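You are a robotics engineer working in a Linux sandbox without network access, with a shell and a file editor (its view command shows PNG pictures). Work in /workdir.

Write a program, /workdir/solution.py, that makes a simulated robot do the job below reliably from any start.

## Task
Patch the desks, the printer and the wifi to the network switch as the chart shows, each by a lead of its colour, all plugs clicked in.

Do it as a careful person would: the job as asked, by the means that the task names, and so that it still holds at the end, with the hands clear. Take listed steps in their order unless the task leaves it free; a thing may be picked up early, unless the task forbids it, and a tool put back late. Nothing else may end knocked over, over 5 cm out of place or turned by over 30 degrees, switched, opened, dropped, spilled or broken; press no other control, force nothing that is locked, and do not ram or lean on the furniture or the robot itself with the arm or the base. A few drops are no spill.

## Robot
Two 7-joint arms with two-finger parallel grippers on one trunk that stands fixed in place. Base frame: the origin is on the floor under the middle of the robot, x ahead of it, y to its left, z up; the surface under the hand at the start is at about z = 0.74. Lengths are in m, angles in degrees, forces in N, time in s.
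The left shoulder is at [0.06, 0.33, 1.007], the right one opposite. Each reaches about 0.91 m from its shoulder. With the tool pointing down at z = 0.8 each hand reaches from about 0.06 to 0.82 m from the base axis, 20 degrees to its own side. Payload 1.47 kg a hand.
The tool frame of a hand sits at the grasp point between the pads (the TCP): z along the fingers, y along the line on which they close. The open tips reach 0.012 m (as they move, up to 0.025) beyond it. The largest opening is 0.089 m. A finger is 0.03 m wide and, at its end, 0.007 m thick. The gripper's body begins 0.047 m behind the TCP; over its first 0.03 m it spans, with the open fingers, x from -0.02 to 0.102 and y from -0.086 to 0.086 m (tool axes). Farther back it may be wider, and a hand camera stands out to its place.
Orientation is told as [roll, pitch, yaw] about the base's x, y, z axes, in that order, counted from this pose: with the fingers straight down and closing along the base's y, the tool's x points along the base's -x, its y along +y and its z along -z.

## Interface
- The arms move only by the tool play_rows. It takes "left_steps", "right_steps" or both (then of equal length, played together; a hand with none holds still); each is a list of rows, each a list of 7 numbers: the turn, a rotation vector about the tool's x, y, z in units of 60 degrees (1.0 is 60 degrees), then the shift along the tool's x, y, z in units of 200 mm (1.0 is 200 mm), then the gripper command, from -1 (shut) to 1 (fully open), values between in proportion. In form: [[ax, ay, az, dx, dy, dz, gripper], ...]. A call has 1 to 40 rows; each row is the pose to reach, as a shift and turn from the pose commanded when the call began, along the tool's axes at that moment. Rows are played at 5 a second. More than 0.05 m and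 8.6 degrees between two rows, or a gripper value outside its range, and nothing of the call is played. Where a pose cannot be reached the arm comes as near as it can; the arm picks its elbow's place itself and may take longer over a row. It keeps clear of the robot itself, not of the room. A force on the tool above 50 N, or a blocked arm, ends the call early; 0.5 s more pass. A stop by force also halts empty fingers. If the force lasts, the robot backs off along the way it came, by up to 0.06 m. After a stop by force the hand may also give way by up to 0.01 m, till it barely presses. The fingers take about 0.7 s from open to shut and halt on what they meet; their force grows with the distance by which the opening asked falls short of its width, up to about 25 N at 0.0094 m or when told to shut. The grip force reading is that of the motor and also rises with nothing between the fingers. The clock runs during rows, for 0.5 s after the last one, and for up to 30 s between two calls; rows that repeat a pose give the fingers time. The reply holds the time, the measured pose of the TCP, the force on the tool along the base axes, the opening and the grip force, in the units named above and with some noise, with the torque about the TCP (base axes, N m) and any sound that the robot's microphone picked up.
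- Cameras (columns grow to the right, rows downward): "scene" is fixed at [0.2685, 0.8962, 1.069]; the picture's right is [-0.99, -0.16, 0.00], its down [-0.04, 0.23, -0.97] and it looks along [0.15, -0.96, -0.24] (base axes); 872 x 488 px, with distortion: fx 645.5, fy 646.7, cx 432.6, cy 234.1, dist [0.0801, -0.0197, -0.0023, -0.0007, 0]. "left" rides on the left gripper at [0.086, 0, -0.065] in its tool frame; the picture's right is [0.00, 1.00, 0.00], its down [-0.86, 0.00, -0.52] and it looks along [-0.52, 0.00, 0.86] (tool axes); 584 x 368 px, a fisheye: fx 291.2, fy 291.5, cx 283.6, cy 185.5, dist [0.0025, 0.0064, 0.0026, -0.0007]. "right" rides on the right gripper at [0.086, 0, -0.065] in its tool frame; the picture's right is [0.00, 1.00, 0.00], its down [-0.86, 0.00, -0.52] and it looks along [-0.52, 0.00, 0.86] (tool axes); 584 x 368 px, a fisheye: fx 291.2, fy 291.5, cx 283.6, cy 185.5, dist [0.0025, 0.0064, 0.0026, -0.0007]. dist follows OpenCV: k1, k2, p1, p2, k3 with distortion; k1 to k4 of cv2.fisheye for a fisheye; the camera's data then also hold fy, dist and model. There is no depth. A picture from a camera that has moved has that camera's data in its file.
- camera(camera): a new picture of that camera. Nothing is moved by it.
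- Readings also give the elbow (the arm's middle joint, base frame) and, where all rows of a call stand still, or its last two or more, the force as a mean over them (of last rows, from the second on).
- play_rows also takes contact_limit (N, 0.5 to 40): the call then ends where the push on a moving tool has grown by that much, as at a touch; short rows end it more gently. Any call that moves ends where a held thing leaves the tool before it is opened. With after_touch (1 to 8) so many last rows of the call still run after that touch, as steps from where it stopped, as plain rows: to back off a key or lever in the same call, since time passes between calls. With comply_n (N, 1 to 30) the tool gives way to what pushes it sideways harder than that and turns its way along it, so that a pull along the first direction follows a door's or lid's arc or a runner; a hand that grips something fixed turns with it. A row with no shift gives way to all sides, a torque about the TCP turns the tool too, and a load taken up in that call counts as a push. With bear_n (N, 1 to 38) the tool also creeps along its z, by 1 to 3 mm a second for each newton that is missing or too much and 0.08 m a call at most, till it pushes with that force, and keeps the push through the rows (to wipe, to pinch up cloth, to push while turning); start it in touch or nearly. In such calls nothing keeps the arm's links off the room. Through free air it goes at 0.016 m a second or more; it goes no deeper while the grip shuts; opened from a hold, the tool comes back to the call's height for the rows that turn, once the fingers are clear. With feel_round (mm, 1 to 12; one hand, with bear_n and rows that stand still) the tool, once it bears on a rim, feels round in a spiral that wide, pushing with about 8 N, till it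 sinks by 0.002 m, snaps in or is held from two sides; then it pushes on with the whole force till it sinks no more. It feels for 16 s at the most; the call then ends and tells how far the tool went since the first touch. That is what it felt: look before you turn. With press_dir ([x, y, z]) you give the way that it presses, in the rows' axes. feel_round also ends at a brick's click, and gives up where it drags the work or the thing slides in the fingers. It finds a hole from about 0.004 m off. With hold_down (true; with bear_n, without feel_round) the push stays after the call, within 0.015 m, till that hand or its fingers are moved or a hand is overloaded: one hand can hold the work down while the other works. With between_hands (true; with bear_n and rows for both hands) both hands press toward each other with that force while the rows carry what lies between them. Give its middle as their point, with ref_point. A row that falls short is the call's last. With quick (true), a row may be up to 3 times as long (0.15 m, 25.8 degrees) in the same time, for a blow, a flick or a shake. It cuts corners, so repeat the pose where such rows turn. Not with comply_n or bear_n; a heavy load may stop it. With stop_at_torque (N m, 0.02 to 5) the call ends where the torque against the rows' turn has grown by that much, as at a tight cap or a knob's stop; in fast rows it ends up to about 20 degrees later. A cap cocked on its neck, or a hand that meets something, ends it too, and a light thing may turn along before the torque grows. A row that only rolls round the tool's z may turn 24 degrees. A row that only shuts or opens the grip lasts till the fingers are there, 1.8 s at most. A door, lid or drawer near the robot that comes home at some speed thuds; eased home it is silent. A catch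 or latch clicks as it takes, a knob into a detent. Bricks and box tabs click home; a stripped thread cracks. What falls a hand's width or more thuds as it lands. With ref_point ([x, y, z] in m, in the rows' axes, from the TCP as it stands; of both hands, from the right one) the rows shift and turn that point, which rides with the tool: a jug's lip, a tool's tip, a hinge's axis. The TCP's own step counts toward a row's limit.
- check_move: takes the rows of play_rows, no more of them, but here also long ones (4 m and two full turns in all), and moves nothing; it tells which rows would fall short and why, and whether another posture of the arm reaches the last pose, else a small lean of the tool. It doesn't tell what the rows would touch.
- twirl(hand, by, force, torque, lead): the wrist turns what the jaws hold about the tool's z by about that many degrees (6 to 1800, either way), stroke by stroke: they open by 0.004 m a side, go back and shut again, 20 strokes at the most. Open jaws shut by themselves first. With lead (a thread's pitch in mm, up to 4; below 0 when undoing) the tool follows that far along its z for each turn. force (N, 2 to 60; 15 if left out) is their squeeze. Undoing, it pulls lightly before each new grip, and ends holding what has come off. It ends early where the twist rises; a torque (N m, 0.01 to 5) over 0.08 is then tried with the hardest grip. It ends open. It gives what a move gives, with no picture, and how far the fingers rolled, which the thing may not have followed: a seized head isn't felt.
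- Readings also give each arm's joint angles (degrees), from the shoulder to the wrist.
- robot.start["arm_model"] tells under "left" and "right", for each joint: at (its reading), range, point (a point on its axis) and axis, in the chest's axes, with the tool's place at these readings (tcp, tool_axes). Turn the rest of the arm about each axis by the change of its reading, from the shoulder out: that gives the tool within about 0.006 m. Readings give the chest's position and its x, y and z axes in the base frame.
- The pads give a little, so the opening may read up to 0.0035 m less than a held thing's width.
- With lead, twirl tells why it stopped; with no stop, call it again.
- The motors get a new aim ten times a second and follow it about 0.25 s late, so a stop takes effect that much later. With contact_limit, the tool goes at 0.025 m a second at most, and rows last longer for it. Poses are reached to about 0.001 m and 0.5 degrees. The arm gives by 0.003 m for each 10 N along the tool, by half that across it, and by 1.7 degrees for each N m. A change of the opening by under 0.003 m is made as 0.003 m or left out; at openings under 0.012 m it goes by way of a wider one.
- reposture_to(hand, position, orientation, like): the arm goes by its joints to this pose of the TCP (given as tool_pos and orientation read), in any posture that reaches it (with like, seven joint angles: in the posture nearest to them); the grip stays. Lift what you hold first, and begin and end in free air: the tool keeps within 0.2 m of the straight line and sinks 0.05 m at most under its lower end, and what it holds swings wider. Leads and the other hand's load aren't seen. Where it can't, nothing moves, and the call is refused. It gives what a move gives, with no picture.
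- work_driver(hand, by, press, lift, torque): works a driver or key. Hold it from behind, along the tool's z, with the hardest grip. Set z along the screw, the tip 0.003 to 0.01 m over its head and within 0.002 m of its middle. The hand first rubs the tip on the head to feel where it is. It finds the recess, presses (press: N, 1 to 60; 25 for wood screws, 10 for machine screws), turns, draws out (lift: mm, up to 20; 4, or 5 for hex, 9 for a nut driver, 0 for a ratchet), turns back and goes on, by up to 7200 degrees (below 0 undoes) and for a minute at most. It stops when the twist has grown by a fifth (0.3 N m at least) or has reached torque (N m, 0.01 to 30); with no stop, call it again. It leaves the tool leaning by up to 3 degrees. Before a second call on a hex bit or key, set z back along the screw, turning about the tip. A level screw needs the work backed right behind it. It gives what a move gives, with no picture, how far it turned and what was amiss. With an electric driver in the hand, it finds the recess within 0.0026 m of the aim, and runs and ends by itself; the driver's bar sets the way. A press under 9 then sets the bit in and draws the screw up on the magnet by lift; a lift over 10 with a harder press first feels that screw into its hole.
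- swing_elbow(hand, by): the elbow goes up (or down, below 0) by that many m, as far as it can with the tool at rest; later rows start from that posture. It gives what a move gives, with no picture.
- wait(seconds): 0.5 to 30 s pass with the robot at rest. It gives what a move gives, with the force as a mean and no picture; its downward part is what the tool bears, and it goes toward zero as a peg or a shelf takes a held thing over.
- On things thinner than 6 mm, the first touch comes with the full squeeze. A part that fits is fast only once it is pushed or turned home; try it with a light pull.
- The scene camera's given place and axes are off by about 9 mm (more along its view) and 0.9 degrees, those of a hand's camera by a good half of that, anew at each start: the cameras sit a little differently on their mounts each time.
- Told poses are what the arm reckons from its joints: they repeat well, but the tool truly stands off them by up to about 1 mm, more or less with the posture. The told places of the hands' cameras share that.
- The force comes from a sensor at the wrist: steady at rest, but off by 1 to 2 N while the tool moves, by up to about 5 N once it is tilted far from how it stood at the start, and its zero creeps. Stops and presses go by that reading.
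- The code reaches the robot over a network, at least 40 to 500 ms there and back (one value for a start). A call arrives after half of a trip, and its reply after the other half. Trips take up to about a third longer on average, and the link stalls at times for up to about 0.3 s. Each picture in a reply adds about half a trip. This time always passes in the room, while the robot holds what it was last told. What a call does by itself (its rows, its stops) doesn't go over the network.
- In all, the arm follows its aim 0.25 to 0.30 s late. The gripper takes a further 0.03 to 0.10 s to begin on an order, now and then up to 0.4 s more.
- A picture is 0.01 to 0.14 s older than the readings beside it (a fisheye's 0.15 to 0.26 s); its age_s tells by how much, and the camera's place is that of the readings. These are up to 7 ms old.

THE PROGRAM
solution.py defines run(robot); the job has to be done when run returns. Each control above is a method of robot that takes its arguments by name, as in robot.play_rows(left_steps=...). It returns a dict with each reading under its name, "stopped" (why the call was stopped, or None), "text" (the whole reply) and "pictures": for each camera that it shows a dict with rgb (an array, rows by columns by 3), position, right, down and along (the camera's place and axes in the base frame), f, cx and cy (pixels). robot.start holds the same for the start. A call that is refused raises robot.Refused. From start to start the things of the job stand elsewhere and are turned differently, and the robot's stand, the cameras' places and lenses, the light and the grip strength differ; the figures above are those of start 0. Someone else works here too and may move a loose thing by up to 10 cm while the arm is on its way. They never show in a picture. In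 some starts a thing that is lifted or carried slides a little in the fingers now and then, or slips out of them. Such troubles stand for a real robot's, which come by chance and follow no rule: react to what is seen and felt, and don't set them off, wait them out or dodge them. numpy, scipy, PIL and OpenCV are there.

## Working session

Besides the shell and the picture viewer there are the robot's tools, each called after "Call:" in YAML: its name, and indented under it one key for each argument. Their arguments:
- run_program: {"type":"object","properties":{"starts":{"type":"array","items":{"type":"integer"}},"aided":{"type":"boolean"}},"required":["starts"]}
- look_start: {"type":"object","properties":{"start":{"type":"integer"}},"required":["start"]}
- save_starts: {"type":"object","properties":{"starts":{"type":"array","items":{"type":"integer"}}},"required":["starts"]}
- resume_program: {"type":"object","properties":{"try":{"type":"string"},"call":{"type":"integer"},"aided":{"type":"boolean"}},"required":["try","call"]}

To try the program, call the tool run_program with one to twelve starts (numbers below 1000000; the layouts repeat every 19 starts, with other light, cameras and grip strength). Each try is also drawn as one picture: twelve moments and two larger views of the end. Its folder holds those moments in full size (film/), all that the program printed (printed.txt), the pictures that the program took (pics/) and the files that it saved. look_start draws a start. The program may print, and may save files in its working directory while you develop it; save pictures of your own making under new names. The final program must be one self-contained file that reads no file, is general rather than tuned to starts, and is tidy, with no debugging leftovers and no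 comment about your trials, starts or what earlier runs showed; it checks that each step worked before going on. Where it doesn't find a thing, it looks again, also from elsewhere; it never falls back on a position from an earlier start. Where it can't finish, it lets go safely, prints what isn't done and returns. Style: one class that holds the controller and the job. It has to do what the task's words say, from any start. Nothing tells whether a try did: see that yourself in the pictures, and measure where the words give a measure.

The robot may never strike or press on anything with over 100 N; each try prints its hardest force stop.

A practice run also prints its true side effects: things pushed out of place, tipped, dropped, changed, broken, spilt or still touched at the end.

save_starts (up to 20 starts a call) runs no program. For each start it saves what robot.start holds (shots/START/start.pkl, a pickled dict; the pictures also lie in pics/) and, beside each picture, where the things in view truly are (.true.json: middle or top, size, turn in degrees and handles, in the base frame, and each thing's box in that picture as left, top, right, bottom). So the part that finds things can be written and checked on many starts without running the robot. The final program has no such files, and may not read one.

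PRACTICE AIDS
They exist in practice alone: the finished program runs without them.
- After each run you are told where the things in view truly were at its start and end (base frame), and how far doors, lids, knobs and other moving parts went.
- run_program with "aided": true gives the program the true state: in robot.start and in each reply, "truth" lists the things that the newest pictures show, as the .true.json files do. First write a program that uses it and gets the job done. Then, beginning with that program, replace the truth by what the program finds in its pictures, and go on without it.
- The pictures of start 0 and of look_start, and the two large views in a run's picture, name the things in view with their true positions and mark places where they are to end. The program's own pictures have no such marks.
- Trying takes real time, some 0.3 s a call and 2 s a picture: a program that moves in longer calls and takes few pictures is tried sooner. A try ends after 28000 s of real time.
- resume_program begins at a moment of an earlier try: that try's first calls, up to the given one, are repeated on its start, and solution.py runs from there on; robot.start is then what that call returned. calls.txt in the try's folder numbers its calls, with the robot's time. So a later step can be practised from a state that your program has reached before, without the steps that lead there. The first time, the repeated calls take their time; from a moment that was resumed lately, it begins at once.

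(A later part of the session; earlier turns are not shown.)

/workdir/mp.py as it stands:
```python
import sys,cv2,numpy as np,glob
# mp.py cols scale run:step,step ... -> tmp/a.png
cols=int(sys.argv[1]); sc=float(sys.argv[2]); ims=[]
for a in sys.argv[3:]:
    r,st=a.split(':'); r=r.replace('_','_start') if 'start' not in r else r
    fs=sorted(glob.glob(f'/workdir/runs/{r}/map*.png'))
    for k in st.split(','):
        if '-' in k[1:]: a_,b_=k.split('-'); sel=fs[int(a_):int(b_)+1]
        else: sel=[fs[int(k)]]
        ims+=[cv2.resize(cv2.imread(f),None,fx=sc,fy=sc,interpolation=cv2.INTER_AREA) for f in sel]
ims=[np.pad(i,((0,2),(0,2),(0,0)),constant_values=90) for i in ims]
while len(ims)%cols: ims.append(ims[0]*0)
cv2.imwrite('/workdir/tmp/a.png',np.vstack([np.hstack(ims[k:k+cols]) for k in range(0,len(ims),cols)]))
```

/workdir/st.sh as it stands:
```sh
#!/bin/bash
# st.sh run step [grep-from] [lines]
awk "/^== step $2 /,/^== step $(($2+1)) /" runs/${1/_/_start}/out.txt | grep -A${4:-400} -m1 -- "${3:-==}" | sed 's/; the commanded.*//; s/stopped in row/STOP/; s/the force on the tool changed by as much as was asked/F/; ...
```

View /workdir/tmp/a.png

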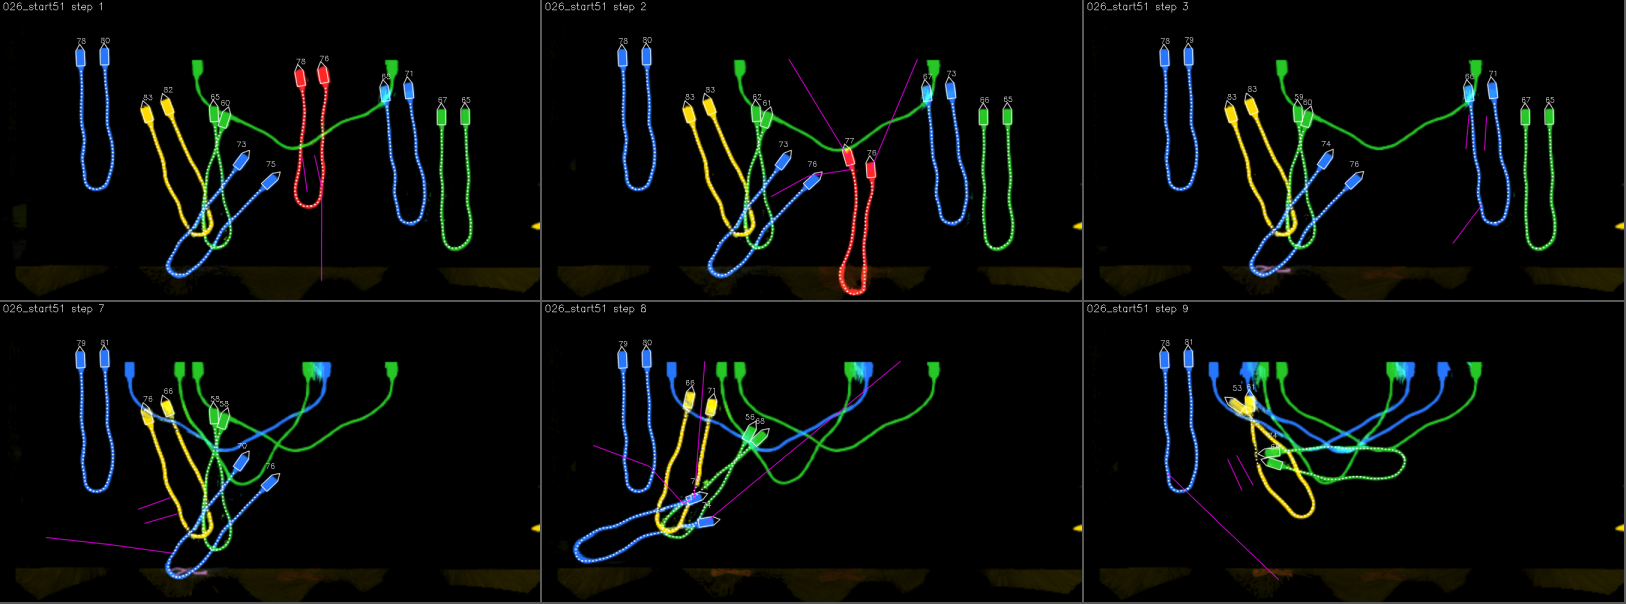

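```bash
cd /workdir && for k in 0 1 3; do ./st.sh 026_51 $k "lead" 9 | grep "^lead" | cut -c1-170; echo; done; for a in "026_38 2" "026_48 4" "026_51 8"; do ./st.sh $a | grep "push \|inhand\|< take" | sed 's/> push \[0.0000//; s/< push/=/' | tr '\n' ' '; echo; echo; done; python3 mp.py 3 0.6 026_53:0,2,6,7,8,9,10,11,12
```

```text
lead blue cost=-2.38 pickup=None job=False sure=True l:[0.5908 -0.1429 0.7463 0.0 -1.2 8.1]/0.75 r:[0.5956 -0.1825 0.7461 0.0 -2.4 6.4]/0.74
lead green cost=-2.31 pickup=1.07 job=False sure=True l:[0.5511 -0.0503 0.7457 0.0 -0.5 -1.7]/0.65 r:[0.5507 -0.0904 0.7460 0.0 -2.3 -1.7]/0.69
lead red cost=-1.82 pickup=None job=False sure=True l:[0.6164 -0.0016 0.7460 0.0 -1.5 10.0]/0.77 r:[0.6225 -0.0402 0.7460 0.0 -1.2 10.0]/0.76
lead blue cost=1.00 pickup=None job=False sure=True l:[0.6493 0.3644 0.7461 0.0 -1.1 2.8]/0.78 r:[0.6512 0.3244 0.7463 0.0 0.8 1.7]/0.80
lead green cost=1.00 pickup=None job=False sure=True l:[0.5516 -0.2368 0.7459 0.0 0.8 1.1]/0.67 r:[0.5522 -0.2766 0.7459 0.0 1.6 0.7]/0.66
lead blue cost=4.43 pickup=0.32 job=False sure=True l:[0.4775 0.0972 0.7467 0.0 5.3 -36.2]/0.74 r:[0.4444 0.0492 0.7466 0.0 3.9 -47.8]/0.76
lead yellow cost=22.62 pickup=None job=False sure=True l:[0.5562 0.2534 0.7462 0.0 1.1 16.7]/0.83 r:[0.5690 0.2196 0.7459 0.0 0.8 20.1]/0.83
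lead green cost=32.62 pickup=None job=False sure=True l:[0.5467 0.1247 0.7473 0.0 6.9 -19.2]/0.67 r:[0.5567 0.1422 0.7457 0.0 -0.4 5.4]/0.69

lead red cost=-4.82 pickup=None job=False sure=True l:[0.6162 -0.0016 0.7462 0.0 -1.4 9.9]/0.78 r:[0.6212 -0.0400 0.7462 0.0 -0.3 10.3]/0.76
lead blue cost=-2.38 pickup=None job=False sure=True l:[0.5908 -0.1430 0.7470 0.0 -0.5 8.2]/0.68 r:[0.5954 -0.1827 0.7463 0.0 -3.1 6.7]/0.71
lead blue cost=1.00 pickup=None job=False sure=True l:[0.6495 0.3646 0.7459 0.0 -0.2 3.1]/0.78 r:[0.6513 0.3246 0.7462 0.0 1.1 1.4]/0.80
lead green cost=1.00 pickup=None job=False sure=True l:[0.5515 -0.2370 0.7458 0.0 0.9 0.3]/0.67 r:[0.5522 -0.2765 0.7460 0.0 1.5 0.7]/0.65
lead blue cost=4.44 pickup=0.32 job=False sure=True l:[0.4776 0.0972 0.7467 0.0 4.2 -37.1]/0.73 r:[0.4443 0.0491 0.7471 0.0 2.4 -47.8]/0.75
lead yellow cost=22.76 pickup=None job=False sure=True l:[0.5563 0.2535 0.7460 0.0 1.5 17.2]/0.83 r:[0.5689 0.2197 0.7460 0.0 2.0 20.1]/0.82
lead green cost=32.62 pickup=None job=False sure=True l:[0.5468 0.1249 0.7476 0.0 9.9 -18.7]/0.60 r:[0.5567 0.1419 0.7459 0.0 -1.2 3.5]/0.65

lead blue cost=-2.38 pickup=None job=False sure=True l:[0.5908 -0.1426 0.7470 0.0 -2.5 8.2]/0.66 r:[0.5955 -0.1826 0.7462 0.0 -2.9 7.2]/0.71
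lead blue cost=0.41 pickup=0.29 job=False sure=True l:[0.4789 0.0970 0.7469 0.0 4.9 -35.2]/0.74 r:[0.4449 0.0498 0.7469 0.0 3.3 -46.6]/0.76
lead blue cost=1.00 pickup=None job=False sure=True l:[0.6496 0.3644 0.7460 0.0 -0.3 2.9]/0.78 r:[0.6514 0.3244 0.7464 0.0 0.3 1.6]/0.79
lead green cost=1.00 pickup=None job=False sure=True l:[0.5516 -0.2367 0.7460 0.0 1.2 0.7]/0.67 r:[0.5523 -0.2765 0.7459 0.0 1.0 0.9]/0.65
lead yellow cost=18.76 pickup=None job=False sure=True l:[0.5565 0.2535 0.7463 0.0 2.0 17.0]/0.83 r:[0.5695 0.2197 0.7461 0.0 2.1 21.0]/0.83
lead green cost=28.62 pickup=None job=False sure=True l:[0.5480 0.1272 0.7469 0.0 6.2 -17.6]/0.60 r:[0.5568 0.1418 0.7460 0.0 -2.3 2.8]/0.59

< take 0.0155 < take 0.0145  0.0000 0.0005 0.0 0.0] = 0.0035  0.0000 0.0030 0.0 0.0] = 0.0038  0.0000 0.0005 0.0 6.0] = 0.0034  0.0000 0.0005 0.0 -6.0] = 0.0032  0.0000 -0.0020 0.0 0.0] = 0.0027  0.0000 0.0055 0.0 0.0] = 0.0017  0.0020 0.0005 0.0 0.0] = 0.0017  -0.0020 0.0005 0.0 0.0] = 0.0040  0.0000 -0.0045 0.0 0.0] = 0.0018  0.0000 0.0005 5.0 0.0] = inf inhand a9.2 b23.0 p-3.1  0.0000 0.0005 0.0 0.0] = inf inhand a7.6 b24.3 p-3.1 

< take 0.0144 < take 0.0144  0.0000 0.0005 0.0 0.0] = inf inhand a8.3 b24.4 p-1.4  0.0000 0.0005 0.0 0.0] = 0.0013  0.0000 0.0030 0.0 0.0] = 0.0047  0.0000 0.0055 0.0 0.0] = 0.0048  0.0000 0.0030 0.0 6.0] = 0.0040  0.0000 0.0030 0.0 -6.0] = inf inhand a11.7 b24.7 p-3.8 

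< take 0.0152 < take 0.0159  0.0000 0.0005 0.0 0.0] = 0.0036  0.0000 0.0030 0.0 0.0] = 0.0037  0.0000 0.0005 0.0 6.0] = 0.0045  0.0000 0.0030 0.0 6.0] = 0.0044  0.0000 0.0005 0.0 12.0] = 0.0043  0.0000 -0.0020 0.0 6.0] = 0.0027  0.0000 0.0055 0.0 6.0] = 0.0026  0.0020 0.0005 0.0 6.0] = 0.0046  -0.0020 0.0005 0.0 6.0] = 0.0014  0.0000 -0.0045 0.0 6.0] = 0.0019  0.0000 0.0005 5.0 6.0] = 0.0036  0.0000 0.0005 -5.0 6.0] = 0.0033  0.0000 0.0005 0.0 18.0] = 0.0035  0.0000 0.0005 0.0 -6.0] = inf inhand a8.5 b23.2 p0.0  0.0000 0.0005 0.0 0.0] = 0.0048  0.0000 0.0030 0.0 0.0] = 0.0023  0.0000 0.0005 0.0 6.0] = 0.0044  0.0000 0.0005 0.0 -6.0] = 0.0047  0.0000 -0.0020 0.0 0.0] = 0.0053  0.0000 0.0055 0.0 0.0] = 0.0026  0.0020 0.0005 0.0 0.0] = 0.0026  -0.0020 0.0005 0.0 0.0] = 0.0027  0.0000 -0.0045 0.0 0.0] = 0.0026  0.0000 0.0005 5.0 0.0] = 0.0048  0.0000 0.0005 -5.0 0.0] = 0.0049  0.0000 0.0005 0.0 12.0] = 0.0044  0.0000 0.0005 0.0 -12.0] = 0.0046  0.0000 0.0080 0.0 0.0] = 0.0030  0.0020 0.0030 0.0 0.0] = 0.0030  -0.0020 0.0030 0.0 0.0] = 0.0027  0.0020 -0.0020 0.0 0.0] = inf inhand a9.2 b24.6 p-4.0 
```

View /workdir/tmp/a.png

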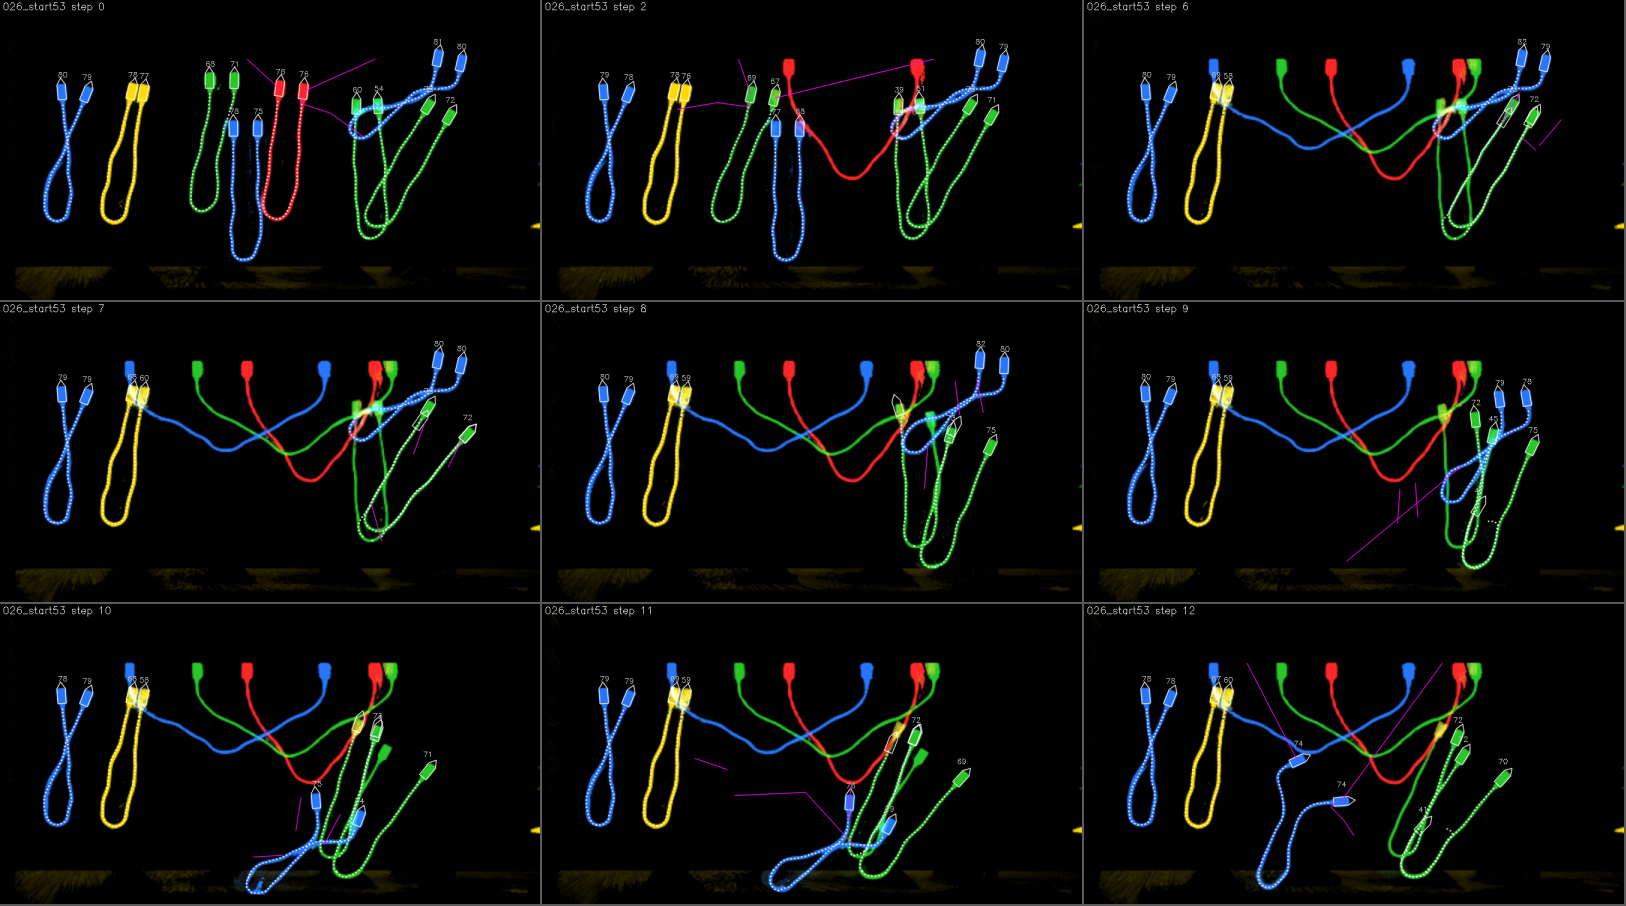

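```bash
cd /workdir && python3 mp.py 3 0.6 026_53:13,15,16,17,18,19,21,23,26 && cp tmp/a.png tmp/b.png && python3 mp.py 3 0.6 026_48:16,17,18,19,20 026_50:10,11,12,13,14,15,16
```

```text
(no output)
```

View /workdir/tmp/b.png

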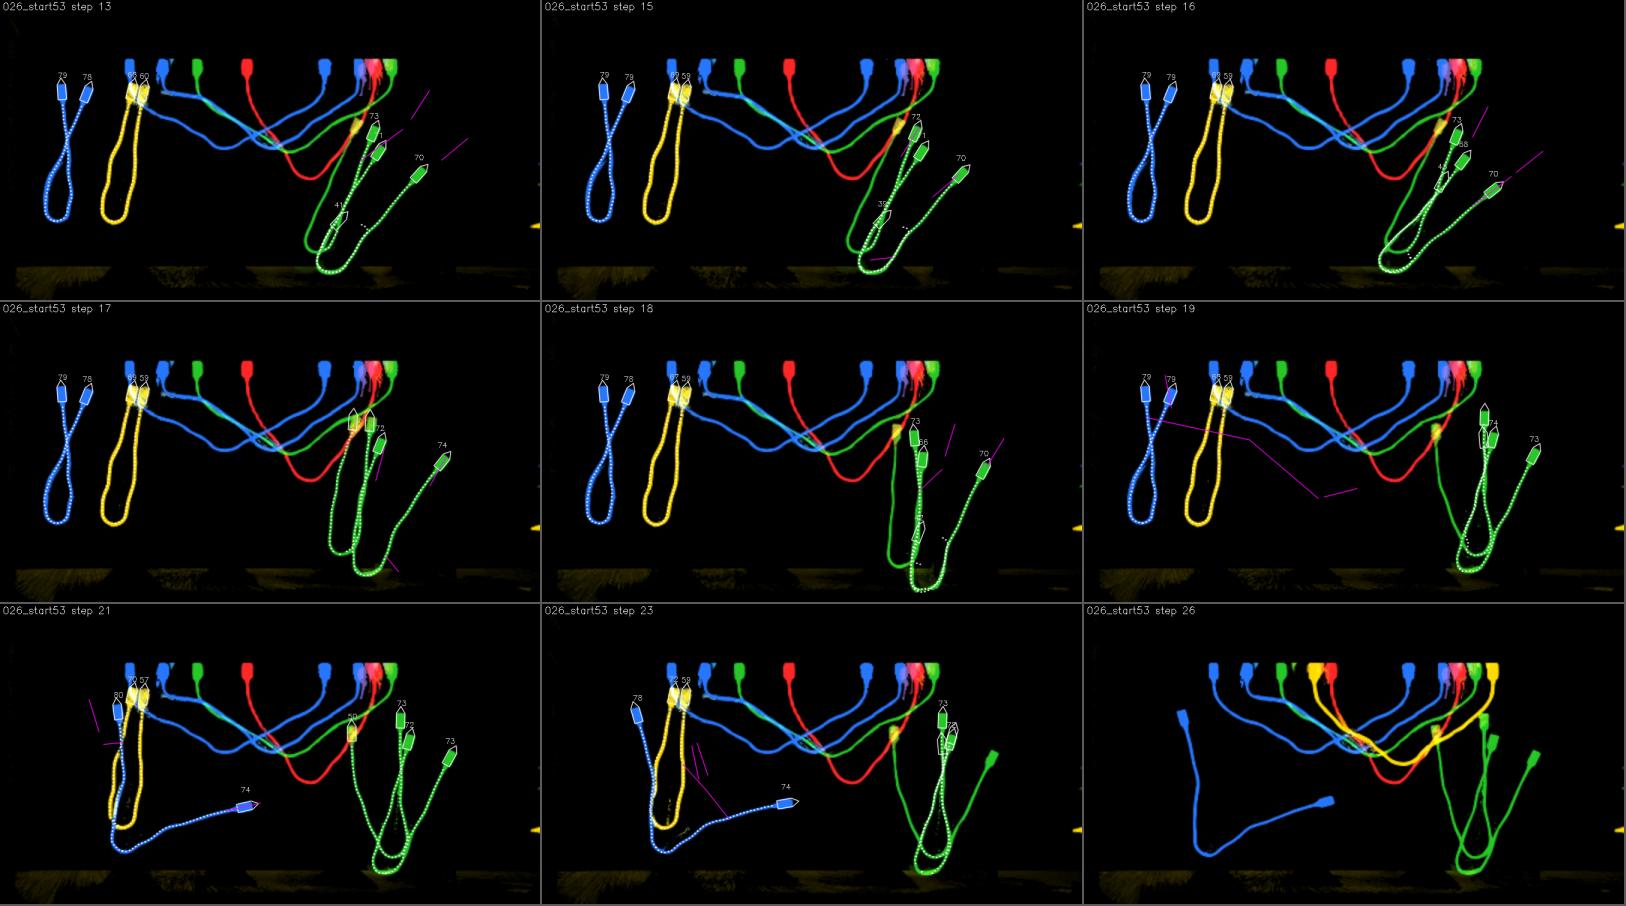

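View /workdir/tmp/a.png

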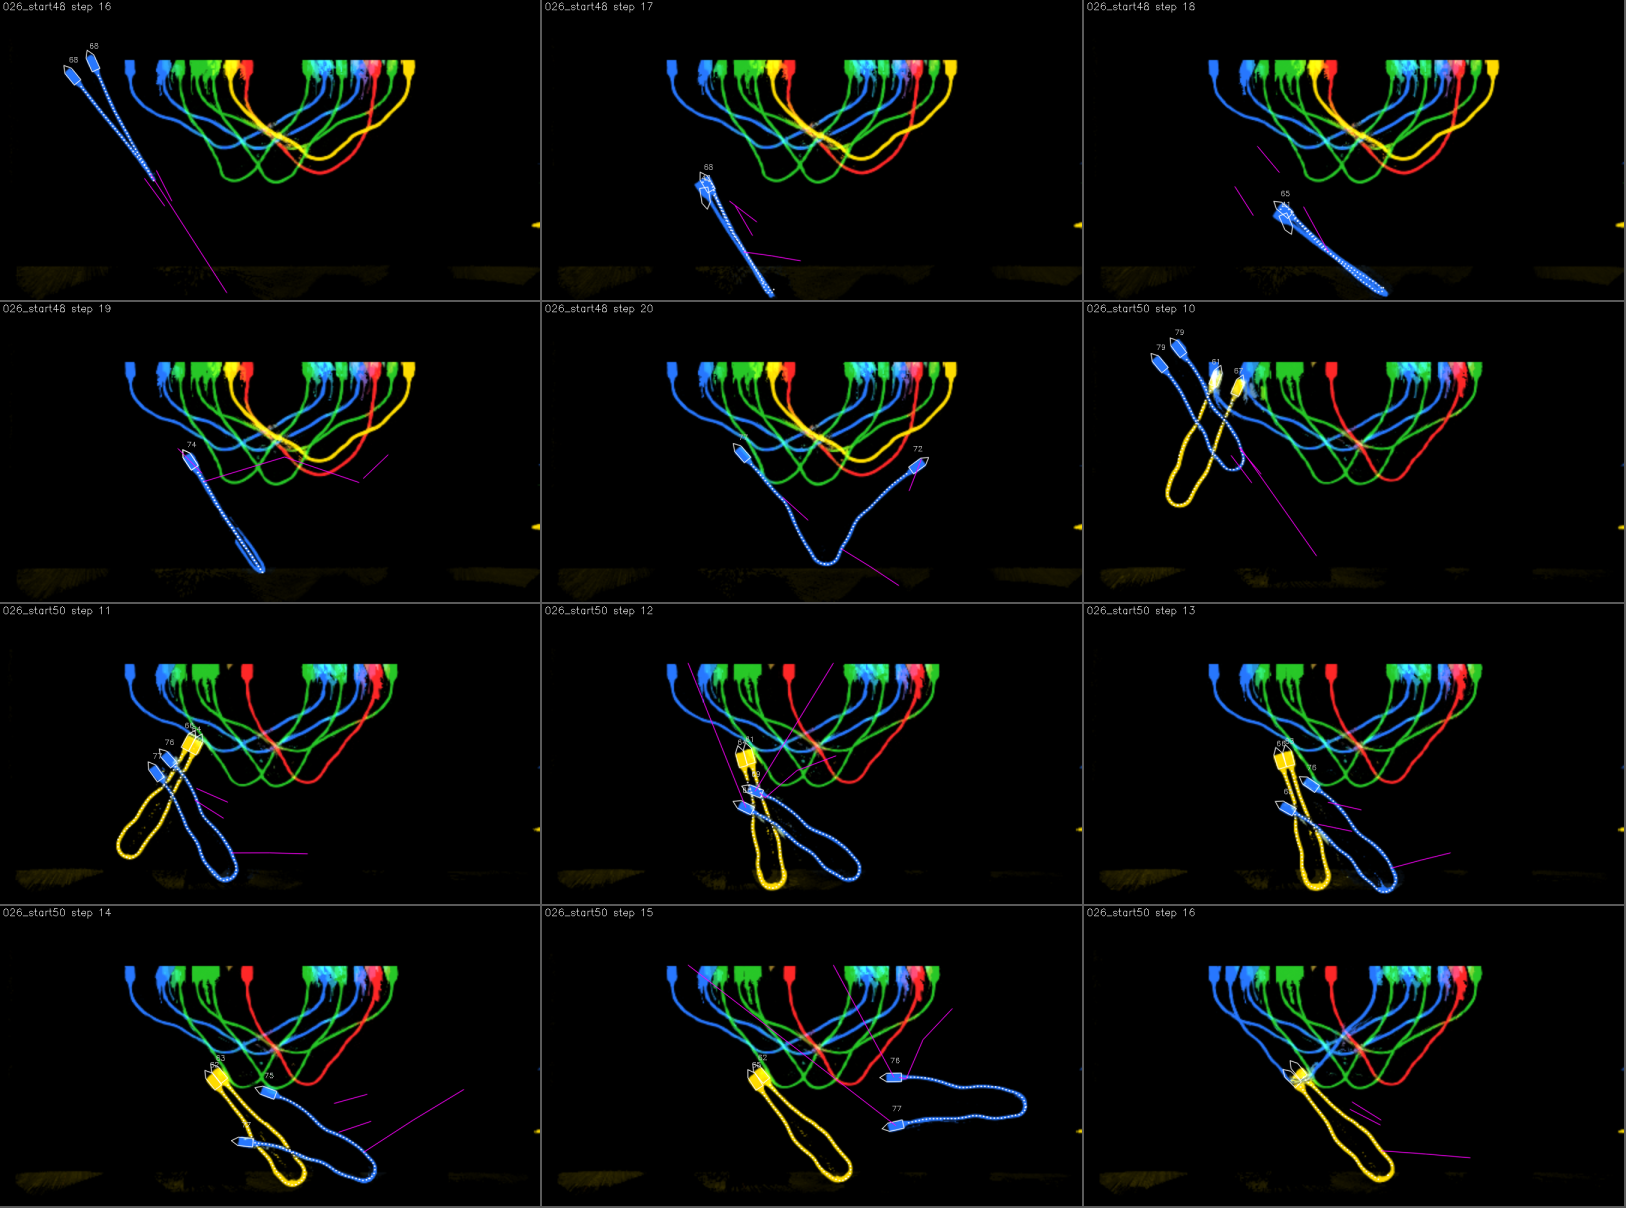

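```bash
cd /workdir && ls && wc -l src/* && nproc && free -g
```

```text
__pycache__
build.sh
data
e1.py
e2.py
e3.py
e4.py
e5.py
e6.py
eb.py
ed.py
ex.py
fk.py
geo.py
ih.py
ih2.py
ih3.py
ih4.py
ih5.py
ins.py
lib0.py
lib1.py
limit.txt
ls.py
mk.sh
mn.py
mont.py
mp.py
old
pics
ports.py
ports2.py
ps.py
ps2.py
rp.py
runs
sheet.py
shots
sm.py
solution.py
src
st.sh
start0
t1.py
t10.py
t11.py
t12.py
t13.py
t14.py
t15.py
t16.py
t17.py
t18.py
t19.py
t2.py
t20.py
t21.py
t22.py
t23.py
t24.py
t25.py
t26.py
t27.py
t28.py
t29.py
t3.py
t4.py
t5.py
t6.py
t7.py
t8.py
t9.py
tmp
vz.py
  259 src/a_head.py
   62 src/b_chart.py
  381 src/c_leads.py
  137 src/d_plan.py
  710 src/e_job.py
  106 src/z_dev.py
 1655 total
2
               total        used        free      shared  buff/cache   available
Mem:               3           0           3           0           0           3
Swap:              0           0           0
```

```bash
cd /workdir && cat src/a_head.py
```

```text
"""Patch the panel to the network switch as the chart shows.

The hand cameras are calibrated on the two rows of ports and the chart is read.
Then, plug by plug, the bench is surveyed, the leads are traced, and a plug is
measured from close by, picked up and pushed home until it clicks. A plug that is
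covered, out of reach or on its side is first moved to a clear spot.
"""
import contextlib
import functools
import itertools
from types import SimpleNamespace

import cv2
import numpy as np
from scipy.ndimage import gaussian_filter1d, map_coordinates
from scipy.optimize import least_squares, linear_sum_assignment
from scipy.spatial.transform import Rotation

HANDS = ("left", "right")
SIDE = {"left": 1, "right": -1}
OTHER = {"left": "right", "right": "left"}
BOX_OF = {"left": "panel", "right": "switch"}
COLOURS = ("blue", "green", "yellow", "red")
UP = np.array([0.0, 0.0, 1.0])

# The equipment. Lengths are in m, angles in degrees, forces in N.
TABLE_Z = 0.74
PORTS = 8
PORT_PITCH = 0.028
PORT_HEIGHT = 0.040                     # above the table
BOX_SIZE = (0.085, 0.25, 0.075)         # depth, width, height
TABLE_DEPTH = 0.35                      # from the front edge to the boxes
RACK = np.array([[-0.30, -0.70, 0.0], [-0.02, -0.45, 0.255]])   # corners, from the boxes' middle
BODY = np.array([0.025, 0.014, 0.012])  # a plug's coloured body: length, width, height
NOSE_TIP = 0.027                        # ahead of the body's middle
BOOT_END = 0.022                        # behind it
SEATED_DEPTH = 0.0125                   # of the nose's tip in a port
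CATCH_DEPTH = 0.0075                    # where the catch begins to resist
CORD_LENGTH = 0.42
CORD_STEP = 0.006                       # between the points of a traced cord

# The robot.
SHOULDER = np.array([0.06, 0.33, 1.007])
REACH = 0.625                           # of the wrist from the shoulder, the elbow still well bent
FOLDED = 0.17                           # the same with the elbow near its stop
FAR_TILT = 8                            # of a hand, back toward the robot, for a port beyond that
FULL_OPENING = 0.089
LOOK_OPENING = 0.014                    # the fingers hide least when nearly shut
TIP_LENGTH = 0.0245                     # from the TCP to the nearly shut finger tips
CAMERA_IN_TOOL = np.array([0.086, 0.0, -0.065])
ELBOW_UP = [0.0, 0.0, 0.0, 110.0, 0.0, 90.0, -130.0]     # joint angles
WRIST = 0.247                           # behind the TCP
WRIST_CRANK = 0.076                     # from the tool's axis toward the shoulder
SPREAD = 0.155                          # between the two plugs as the second is taken
LEAN = 20                               # of the first hand, away from the second
SWING_Z = 0.82
CARRY_Z = 0.855
TRAVEL_Z = 0.90
HANGING_Z = 0.97                        # a lead held by both plugs is off the table
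PARKING_Z = 1.06                        # over the file rack
GRIP_HEIGHT = TIP_LENGTH - 0.001        # over a plug's middle: the fingers pass over cords and seated plugs

# A plug's aim at a port: its nose's depth, left and up, and its roll and pitch.
INWARD = np.array([1.0, 0, 0, 0, 0])
SAG = np.array([0, 0, -0.43, 0, 170])   # of the arm under a push, for each m that it lags
SEARCH = np.array([(0, left * 0.002, up * 0.0025, roll * 5, pitch * 6) for left, up, roll, pitch in (
    (0, 0, 0, 0), (0, 1, 0, 0), (0, 0, 0, 1), (0, 0, 0, -1), (0, -1, 0, 0), (0, 2, 0, 0), (1, 0, 0, 0), (-1, 0, 0, 0),
    (0, -2, 0, 0), (0, 0, 1, 0), (0, 0, -1, 0), (0, 0, 0, 2), (0, 0, 0, -2), (0, 3, 0, 0),
    (1, 1, 0, 0), (-1, 1, 0, 0), (1, -1, 0, 0), (-1, -1, 0, 0))])


# ---------------------------------------------------------------- geometry

def tool_axes(roll=0.0, pitch=0.0, yaw=0.0):
    """The tool's axes, as columns, for an orientation as the robot tells it."""
    turn = Rotation.from_euler("xyz", [roll, pitch, yaw], degrees=True)
    return turn.as_matrix() @ np.diag([-1.0, 1.0, -1.0])


def wrap(angle):
    return (angle + 180) % 360 - 180


def direction(heading):
    """The level unit vector of a heading."""
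    return np.array([np.cos(np.radians(heading)), np.sin(np.radians(heading)), 0 * heading])


def heading_of(vector):
    return np.degrees(np.arctan2(vector[1], vector[0]))


def turned(pose, centre, angle):
    """A pose turned about the vertical through a centre."""
    offset = Rotation.from_euler("z", angle, degrees=True).apply([*(pose[:2] - centre[:2]), 0])
    return np.array([*(centre[:2] + offset[:2]), *pose[2:5], pose[5] + angle])


def at_height(pose, z):
    return np.array([*pose[:2], z, *pose[3:]])


def lattice(*axes):
    """All combinations of the values along each axis, one to a row."""
    return np.stack(np.meshgrid(*axes, indexing="ij"), -1).reshape(-1, len(axes))


def port_place(box, port, right=0.0, down=0.0):
    """A point on a box's face, counted from the middle of one of its ports."""
    across, down = np.broadcast_arrays((port - (PORTS - 1) / 2) * PORT_PITCH + right, down)
    return box[:3] - across[..., None] * direction(box[3] + 90) - down[..., None] * UP


def inside_box(box, points, margin=0.0):
    """Whether points lie in a box, given by the middle of its ports and its heading."""
    offset = points - box[:3]
    depth, across = offset @ direction(box[3]), offset @ direction(box[3] + 90)
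    return ((depth > -margin) & (depth < BOX_SIZE[0] + margin)
            & (np.abs(across) < BOX_SIZE[1] / 2 + margin)
            & (offset[..., 2] < BOX_SIZE[2] - PORT_HEIGHT + margin))


# ---------------------------------------------------------------- cameras

def make_view(picture, mount=None):
    """A hand camera's picture, its place corrected by the mount's shift and turn."""
    left, _, right = np.linalg.svd(np.array([picture[k] for k in ("right", "down", "along")]).T)
    view = SimpleNamespace(
        rgb=np.asarray(picture["rgb"], np.float32), told_axes=left @ right,
        told_centre=np.array(picture["position"], float), dist=np.array(picture["dist"]),
        focal=np.array([picture["f"], picture["fy"]]),
        middle=np.array([picture["cx"], picture["cy"]]))
    return remount(view, np.zeros(6) if mount is None else mount)


def remount(view, mount):
    view.centre = view.told_centre + view.told_axes @ mount[:3]
    view.axes = view.told_axes @ Rotation.from_rotvec(mount[3:]).as_matrix()
    return view


def project(view, points):
    """The fisheye pixels of points in the base frame."""
    local = (points - view.centre) @ view.axes
    radius = np.hypot(local[..., 0], local[..., 1])
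    angle = np.arctan2(radius, local[..., 2])
    bent = angle * np.polyval([*view.dist[::-1], 1.0], angle * angle)
    return local[..., :2] * (bent / np.maximum(radius, 1e-9))[..., None] * view.focal + view.middle


def lookup(image, pixels):
    """An image's values at any array of (column, row) places; zero outside it."""
    flat = pixels.reshape(-1, 2).astype(np.float32)
    padded = np.pad(flat, ((0, -len(flat) % 1024), (0, 0))).reshape(-1, 1024, 2)
    values = cv2.remap(image, padded, None, cv2.INTER_LINEAR)
    return values.reshape(-1, *image.shape[2:])[:len(flat)].reshape(pixels.shape[:-1] + image.shape[2:])


def brightness(view, points):
    """The picture's red and green at points; blue would drown the switch's print."""
    return lookup(view.rgb, project(view, points))[..., :2].mean(-1)


# ---------------------------------------------------------------- ports

def port_template(kind, cell, blur):
    """A port: dark on the white panel, a bright frame on the dark switch."""
    fine = 8
    across, up = (np.abs(np.arange(-n * fine - fine // 2, n * fine + fine // 2) + 0.5) * cell / fine
                  for n in (round(0.011 / cell), round(0.009 / cell)))
    outside = np.maximum(across[None] - 0.007, up[:, None] - 0.005)
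    if kind == "panel":
        shades = np.where(outside < 0, 0.0, 1.0)
    else:
        shades = np.select([outside < -0.0003, outside < 0.0005], [0.25, 1.0], 0.0)
    shades = cv2.resize(shades.astype(np.float32), None, fx=1 / fine, fy=1 / fine,
                        interpolation=cv2.INTER_AREA)
    return cv2.GaussianBlur(shades, (0, 0), blur / cell)


def find_box(view, kind):
    """Search a picture for a row of ports; give the match and the box's rough place."""
    cell, level = 0.001, TABLE_Z + PORT_HEIGHT
    ys, zs = view.centre[1] + 0.4 - cell * np.arange(800), level + 0.02 - cell * np.arange(40)
    grid_y, grid_z = np.meshgrid(ys, zs)
    step = round(PORT_PITCH / cell)
    best = (-1.0, None)
    for x in np.arange(view.centre[0] + 0.12, view.centre[0] + 0.5, 0.008):
        face = brightness(view, np.stack([np.full_like(grid_y, x), grid_y, grid_z], -1))
        template = port_template(kind, cell, np.hypot(x - view.centre[0], view.centre[2] - level) / view.focal[0])
        match = cv2.dilate(cv2.matchTemplate(face, template, cv2.TM_CCOEFF_NORMED), np.ones((5, 3), np.uint8))
        width = match.shape[1] - (PORTS - 1) * step
        comb = sum(match[:, k * step:k * step + width] for k in range(PORTS)) / PORTS
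        row, column = np.unravel_index(comb.argmax(), comb.shape)
        if comb[row, column] > best[0]:
            y = ys[column + template.shape[1] // 2] - (PORTS - 1) / 2 * PORT_PITCH
            ray = np.array([x, y, zs[row + template.shape[0] // 2]]) - view.centre
            best = (comb[row, column], np.append(view.centre + ray * (level - view.centre[2]) / ray[2], 0.0))
    return best


def measure_ports(view, box, kind, search):
    """The pixels of the ports that a picture shows well, near where they are expected."""
    cell = 0.0004
    right, down = (cell * np.arange(-n, n + 1) for n in (round((h + search) / cell) for h in (0.011, 0.009)))
    found = []
    for port in range(PORTS):
        place = port_place(box, port)
        pixel, sight = project(view, place), place - view.centre
        distance = np.linalg.norm(sight)
        if np.any(np.abs(pixel - view.middle) > view.middle - 20) or sight @ direction(box[3]) < 0.45 * distance:
            continue
        face = brightness(view, port_place(box, port, right[None], down[:, None]))
        match = cv2.matchTemplate(face, port_template(kind, cell, distance / view.focal[0]), cv2.TM_CCOEFF_NORMED)
        row, column = np.unravel_index(match.argmax(), match.shape)
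        if match[row, column] < (0.9 if kind == "panel" else 0.6) \
                or not (0 < row < match.shape[0] - 1 and 0 < column < match.shape[1] - 1):
            continue
        shift = []
        for line, k in ((match[row], column), (match[:, column], row)):
            before, peak, after = line[k - 1:k + 2]
            shift.append(cell * (k - (len(line) - 1) / 2 + 0.5 * (before - after) / min(before - 2 * peak + after, -1e-9)))
        found.append((port, project(view, port_place(box, port, *shift))))
    return found


def calibrate(views, boxes, mounts):
    """Fit the boxes' places and the cameras' mounts to the ports in the views.

    Gives the boxes, the mounts and how many ports of each box agree with the fit.
    """
    def unpack(values):
        return dict(zip(boxes, values[:8].reshape(2, 4))), dict(zip(HANDS, values[8:].reshape(2, 6)))

    def misses(values):
        placed, mounted = unpack(values)
        return [project(remount(view, mounted[view.hand]), port_place(placed[kind], ports)) - pixels
                for view, kind, ports, pixels in seen]

    def residuals(values):
        miss = np.concatenate([np.zeros((0, 2)), *misses(values)]).ravel()
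        return np.concatenate([
            miss / (1 + (miss / (search * 250)) ** 2) ** 0.25,
            (values[8:].reshape(2, 6) / np.repeat([0.004, 0.007], 3)).ravel(),
            (values[[2, 6]] - TABLE_Z - PORT_HEIGHT) / 0.0001, values[[3, 7]] / 0.3])

    values = np.concatenate([*boxes.values(), *mounts.values()])
    for search in (0.012, 0.008, 0.004):
        placed, mounted = unpack(values)
        seen = []
        for view, kind in itertools.product(views, boxes):
            found = measure_ports(remount(view, mounted[view.hand]), placed[kind], kind, search)
            if len(found) >= 3:
                seen.append((view, kind, *map(np.array, zip(*found))))
        values = least_squares(residuals, values, x_scale="jac").x
    agreed = dict.fromkeys(boxes, 0)
    for (_, kind, _, _), miss in zip(seen, misses(values)):
        agreed[kind] += int(np.sum(np.linalg.norm(miss, axis=1) < 2.0))
    return (*unpack(values), agreed)
```

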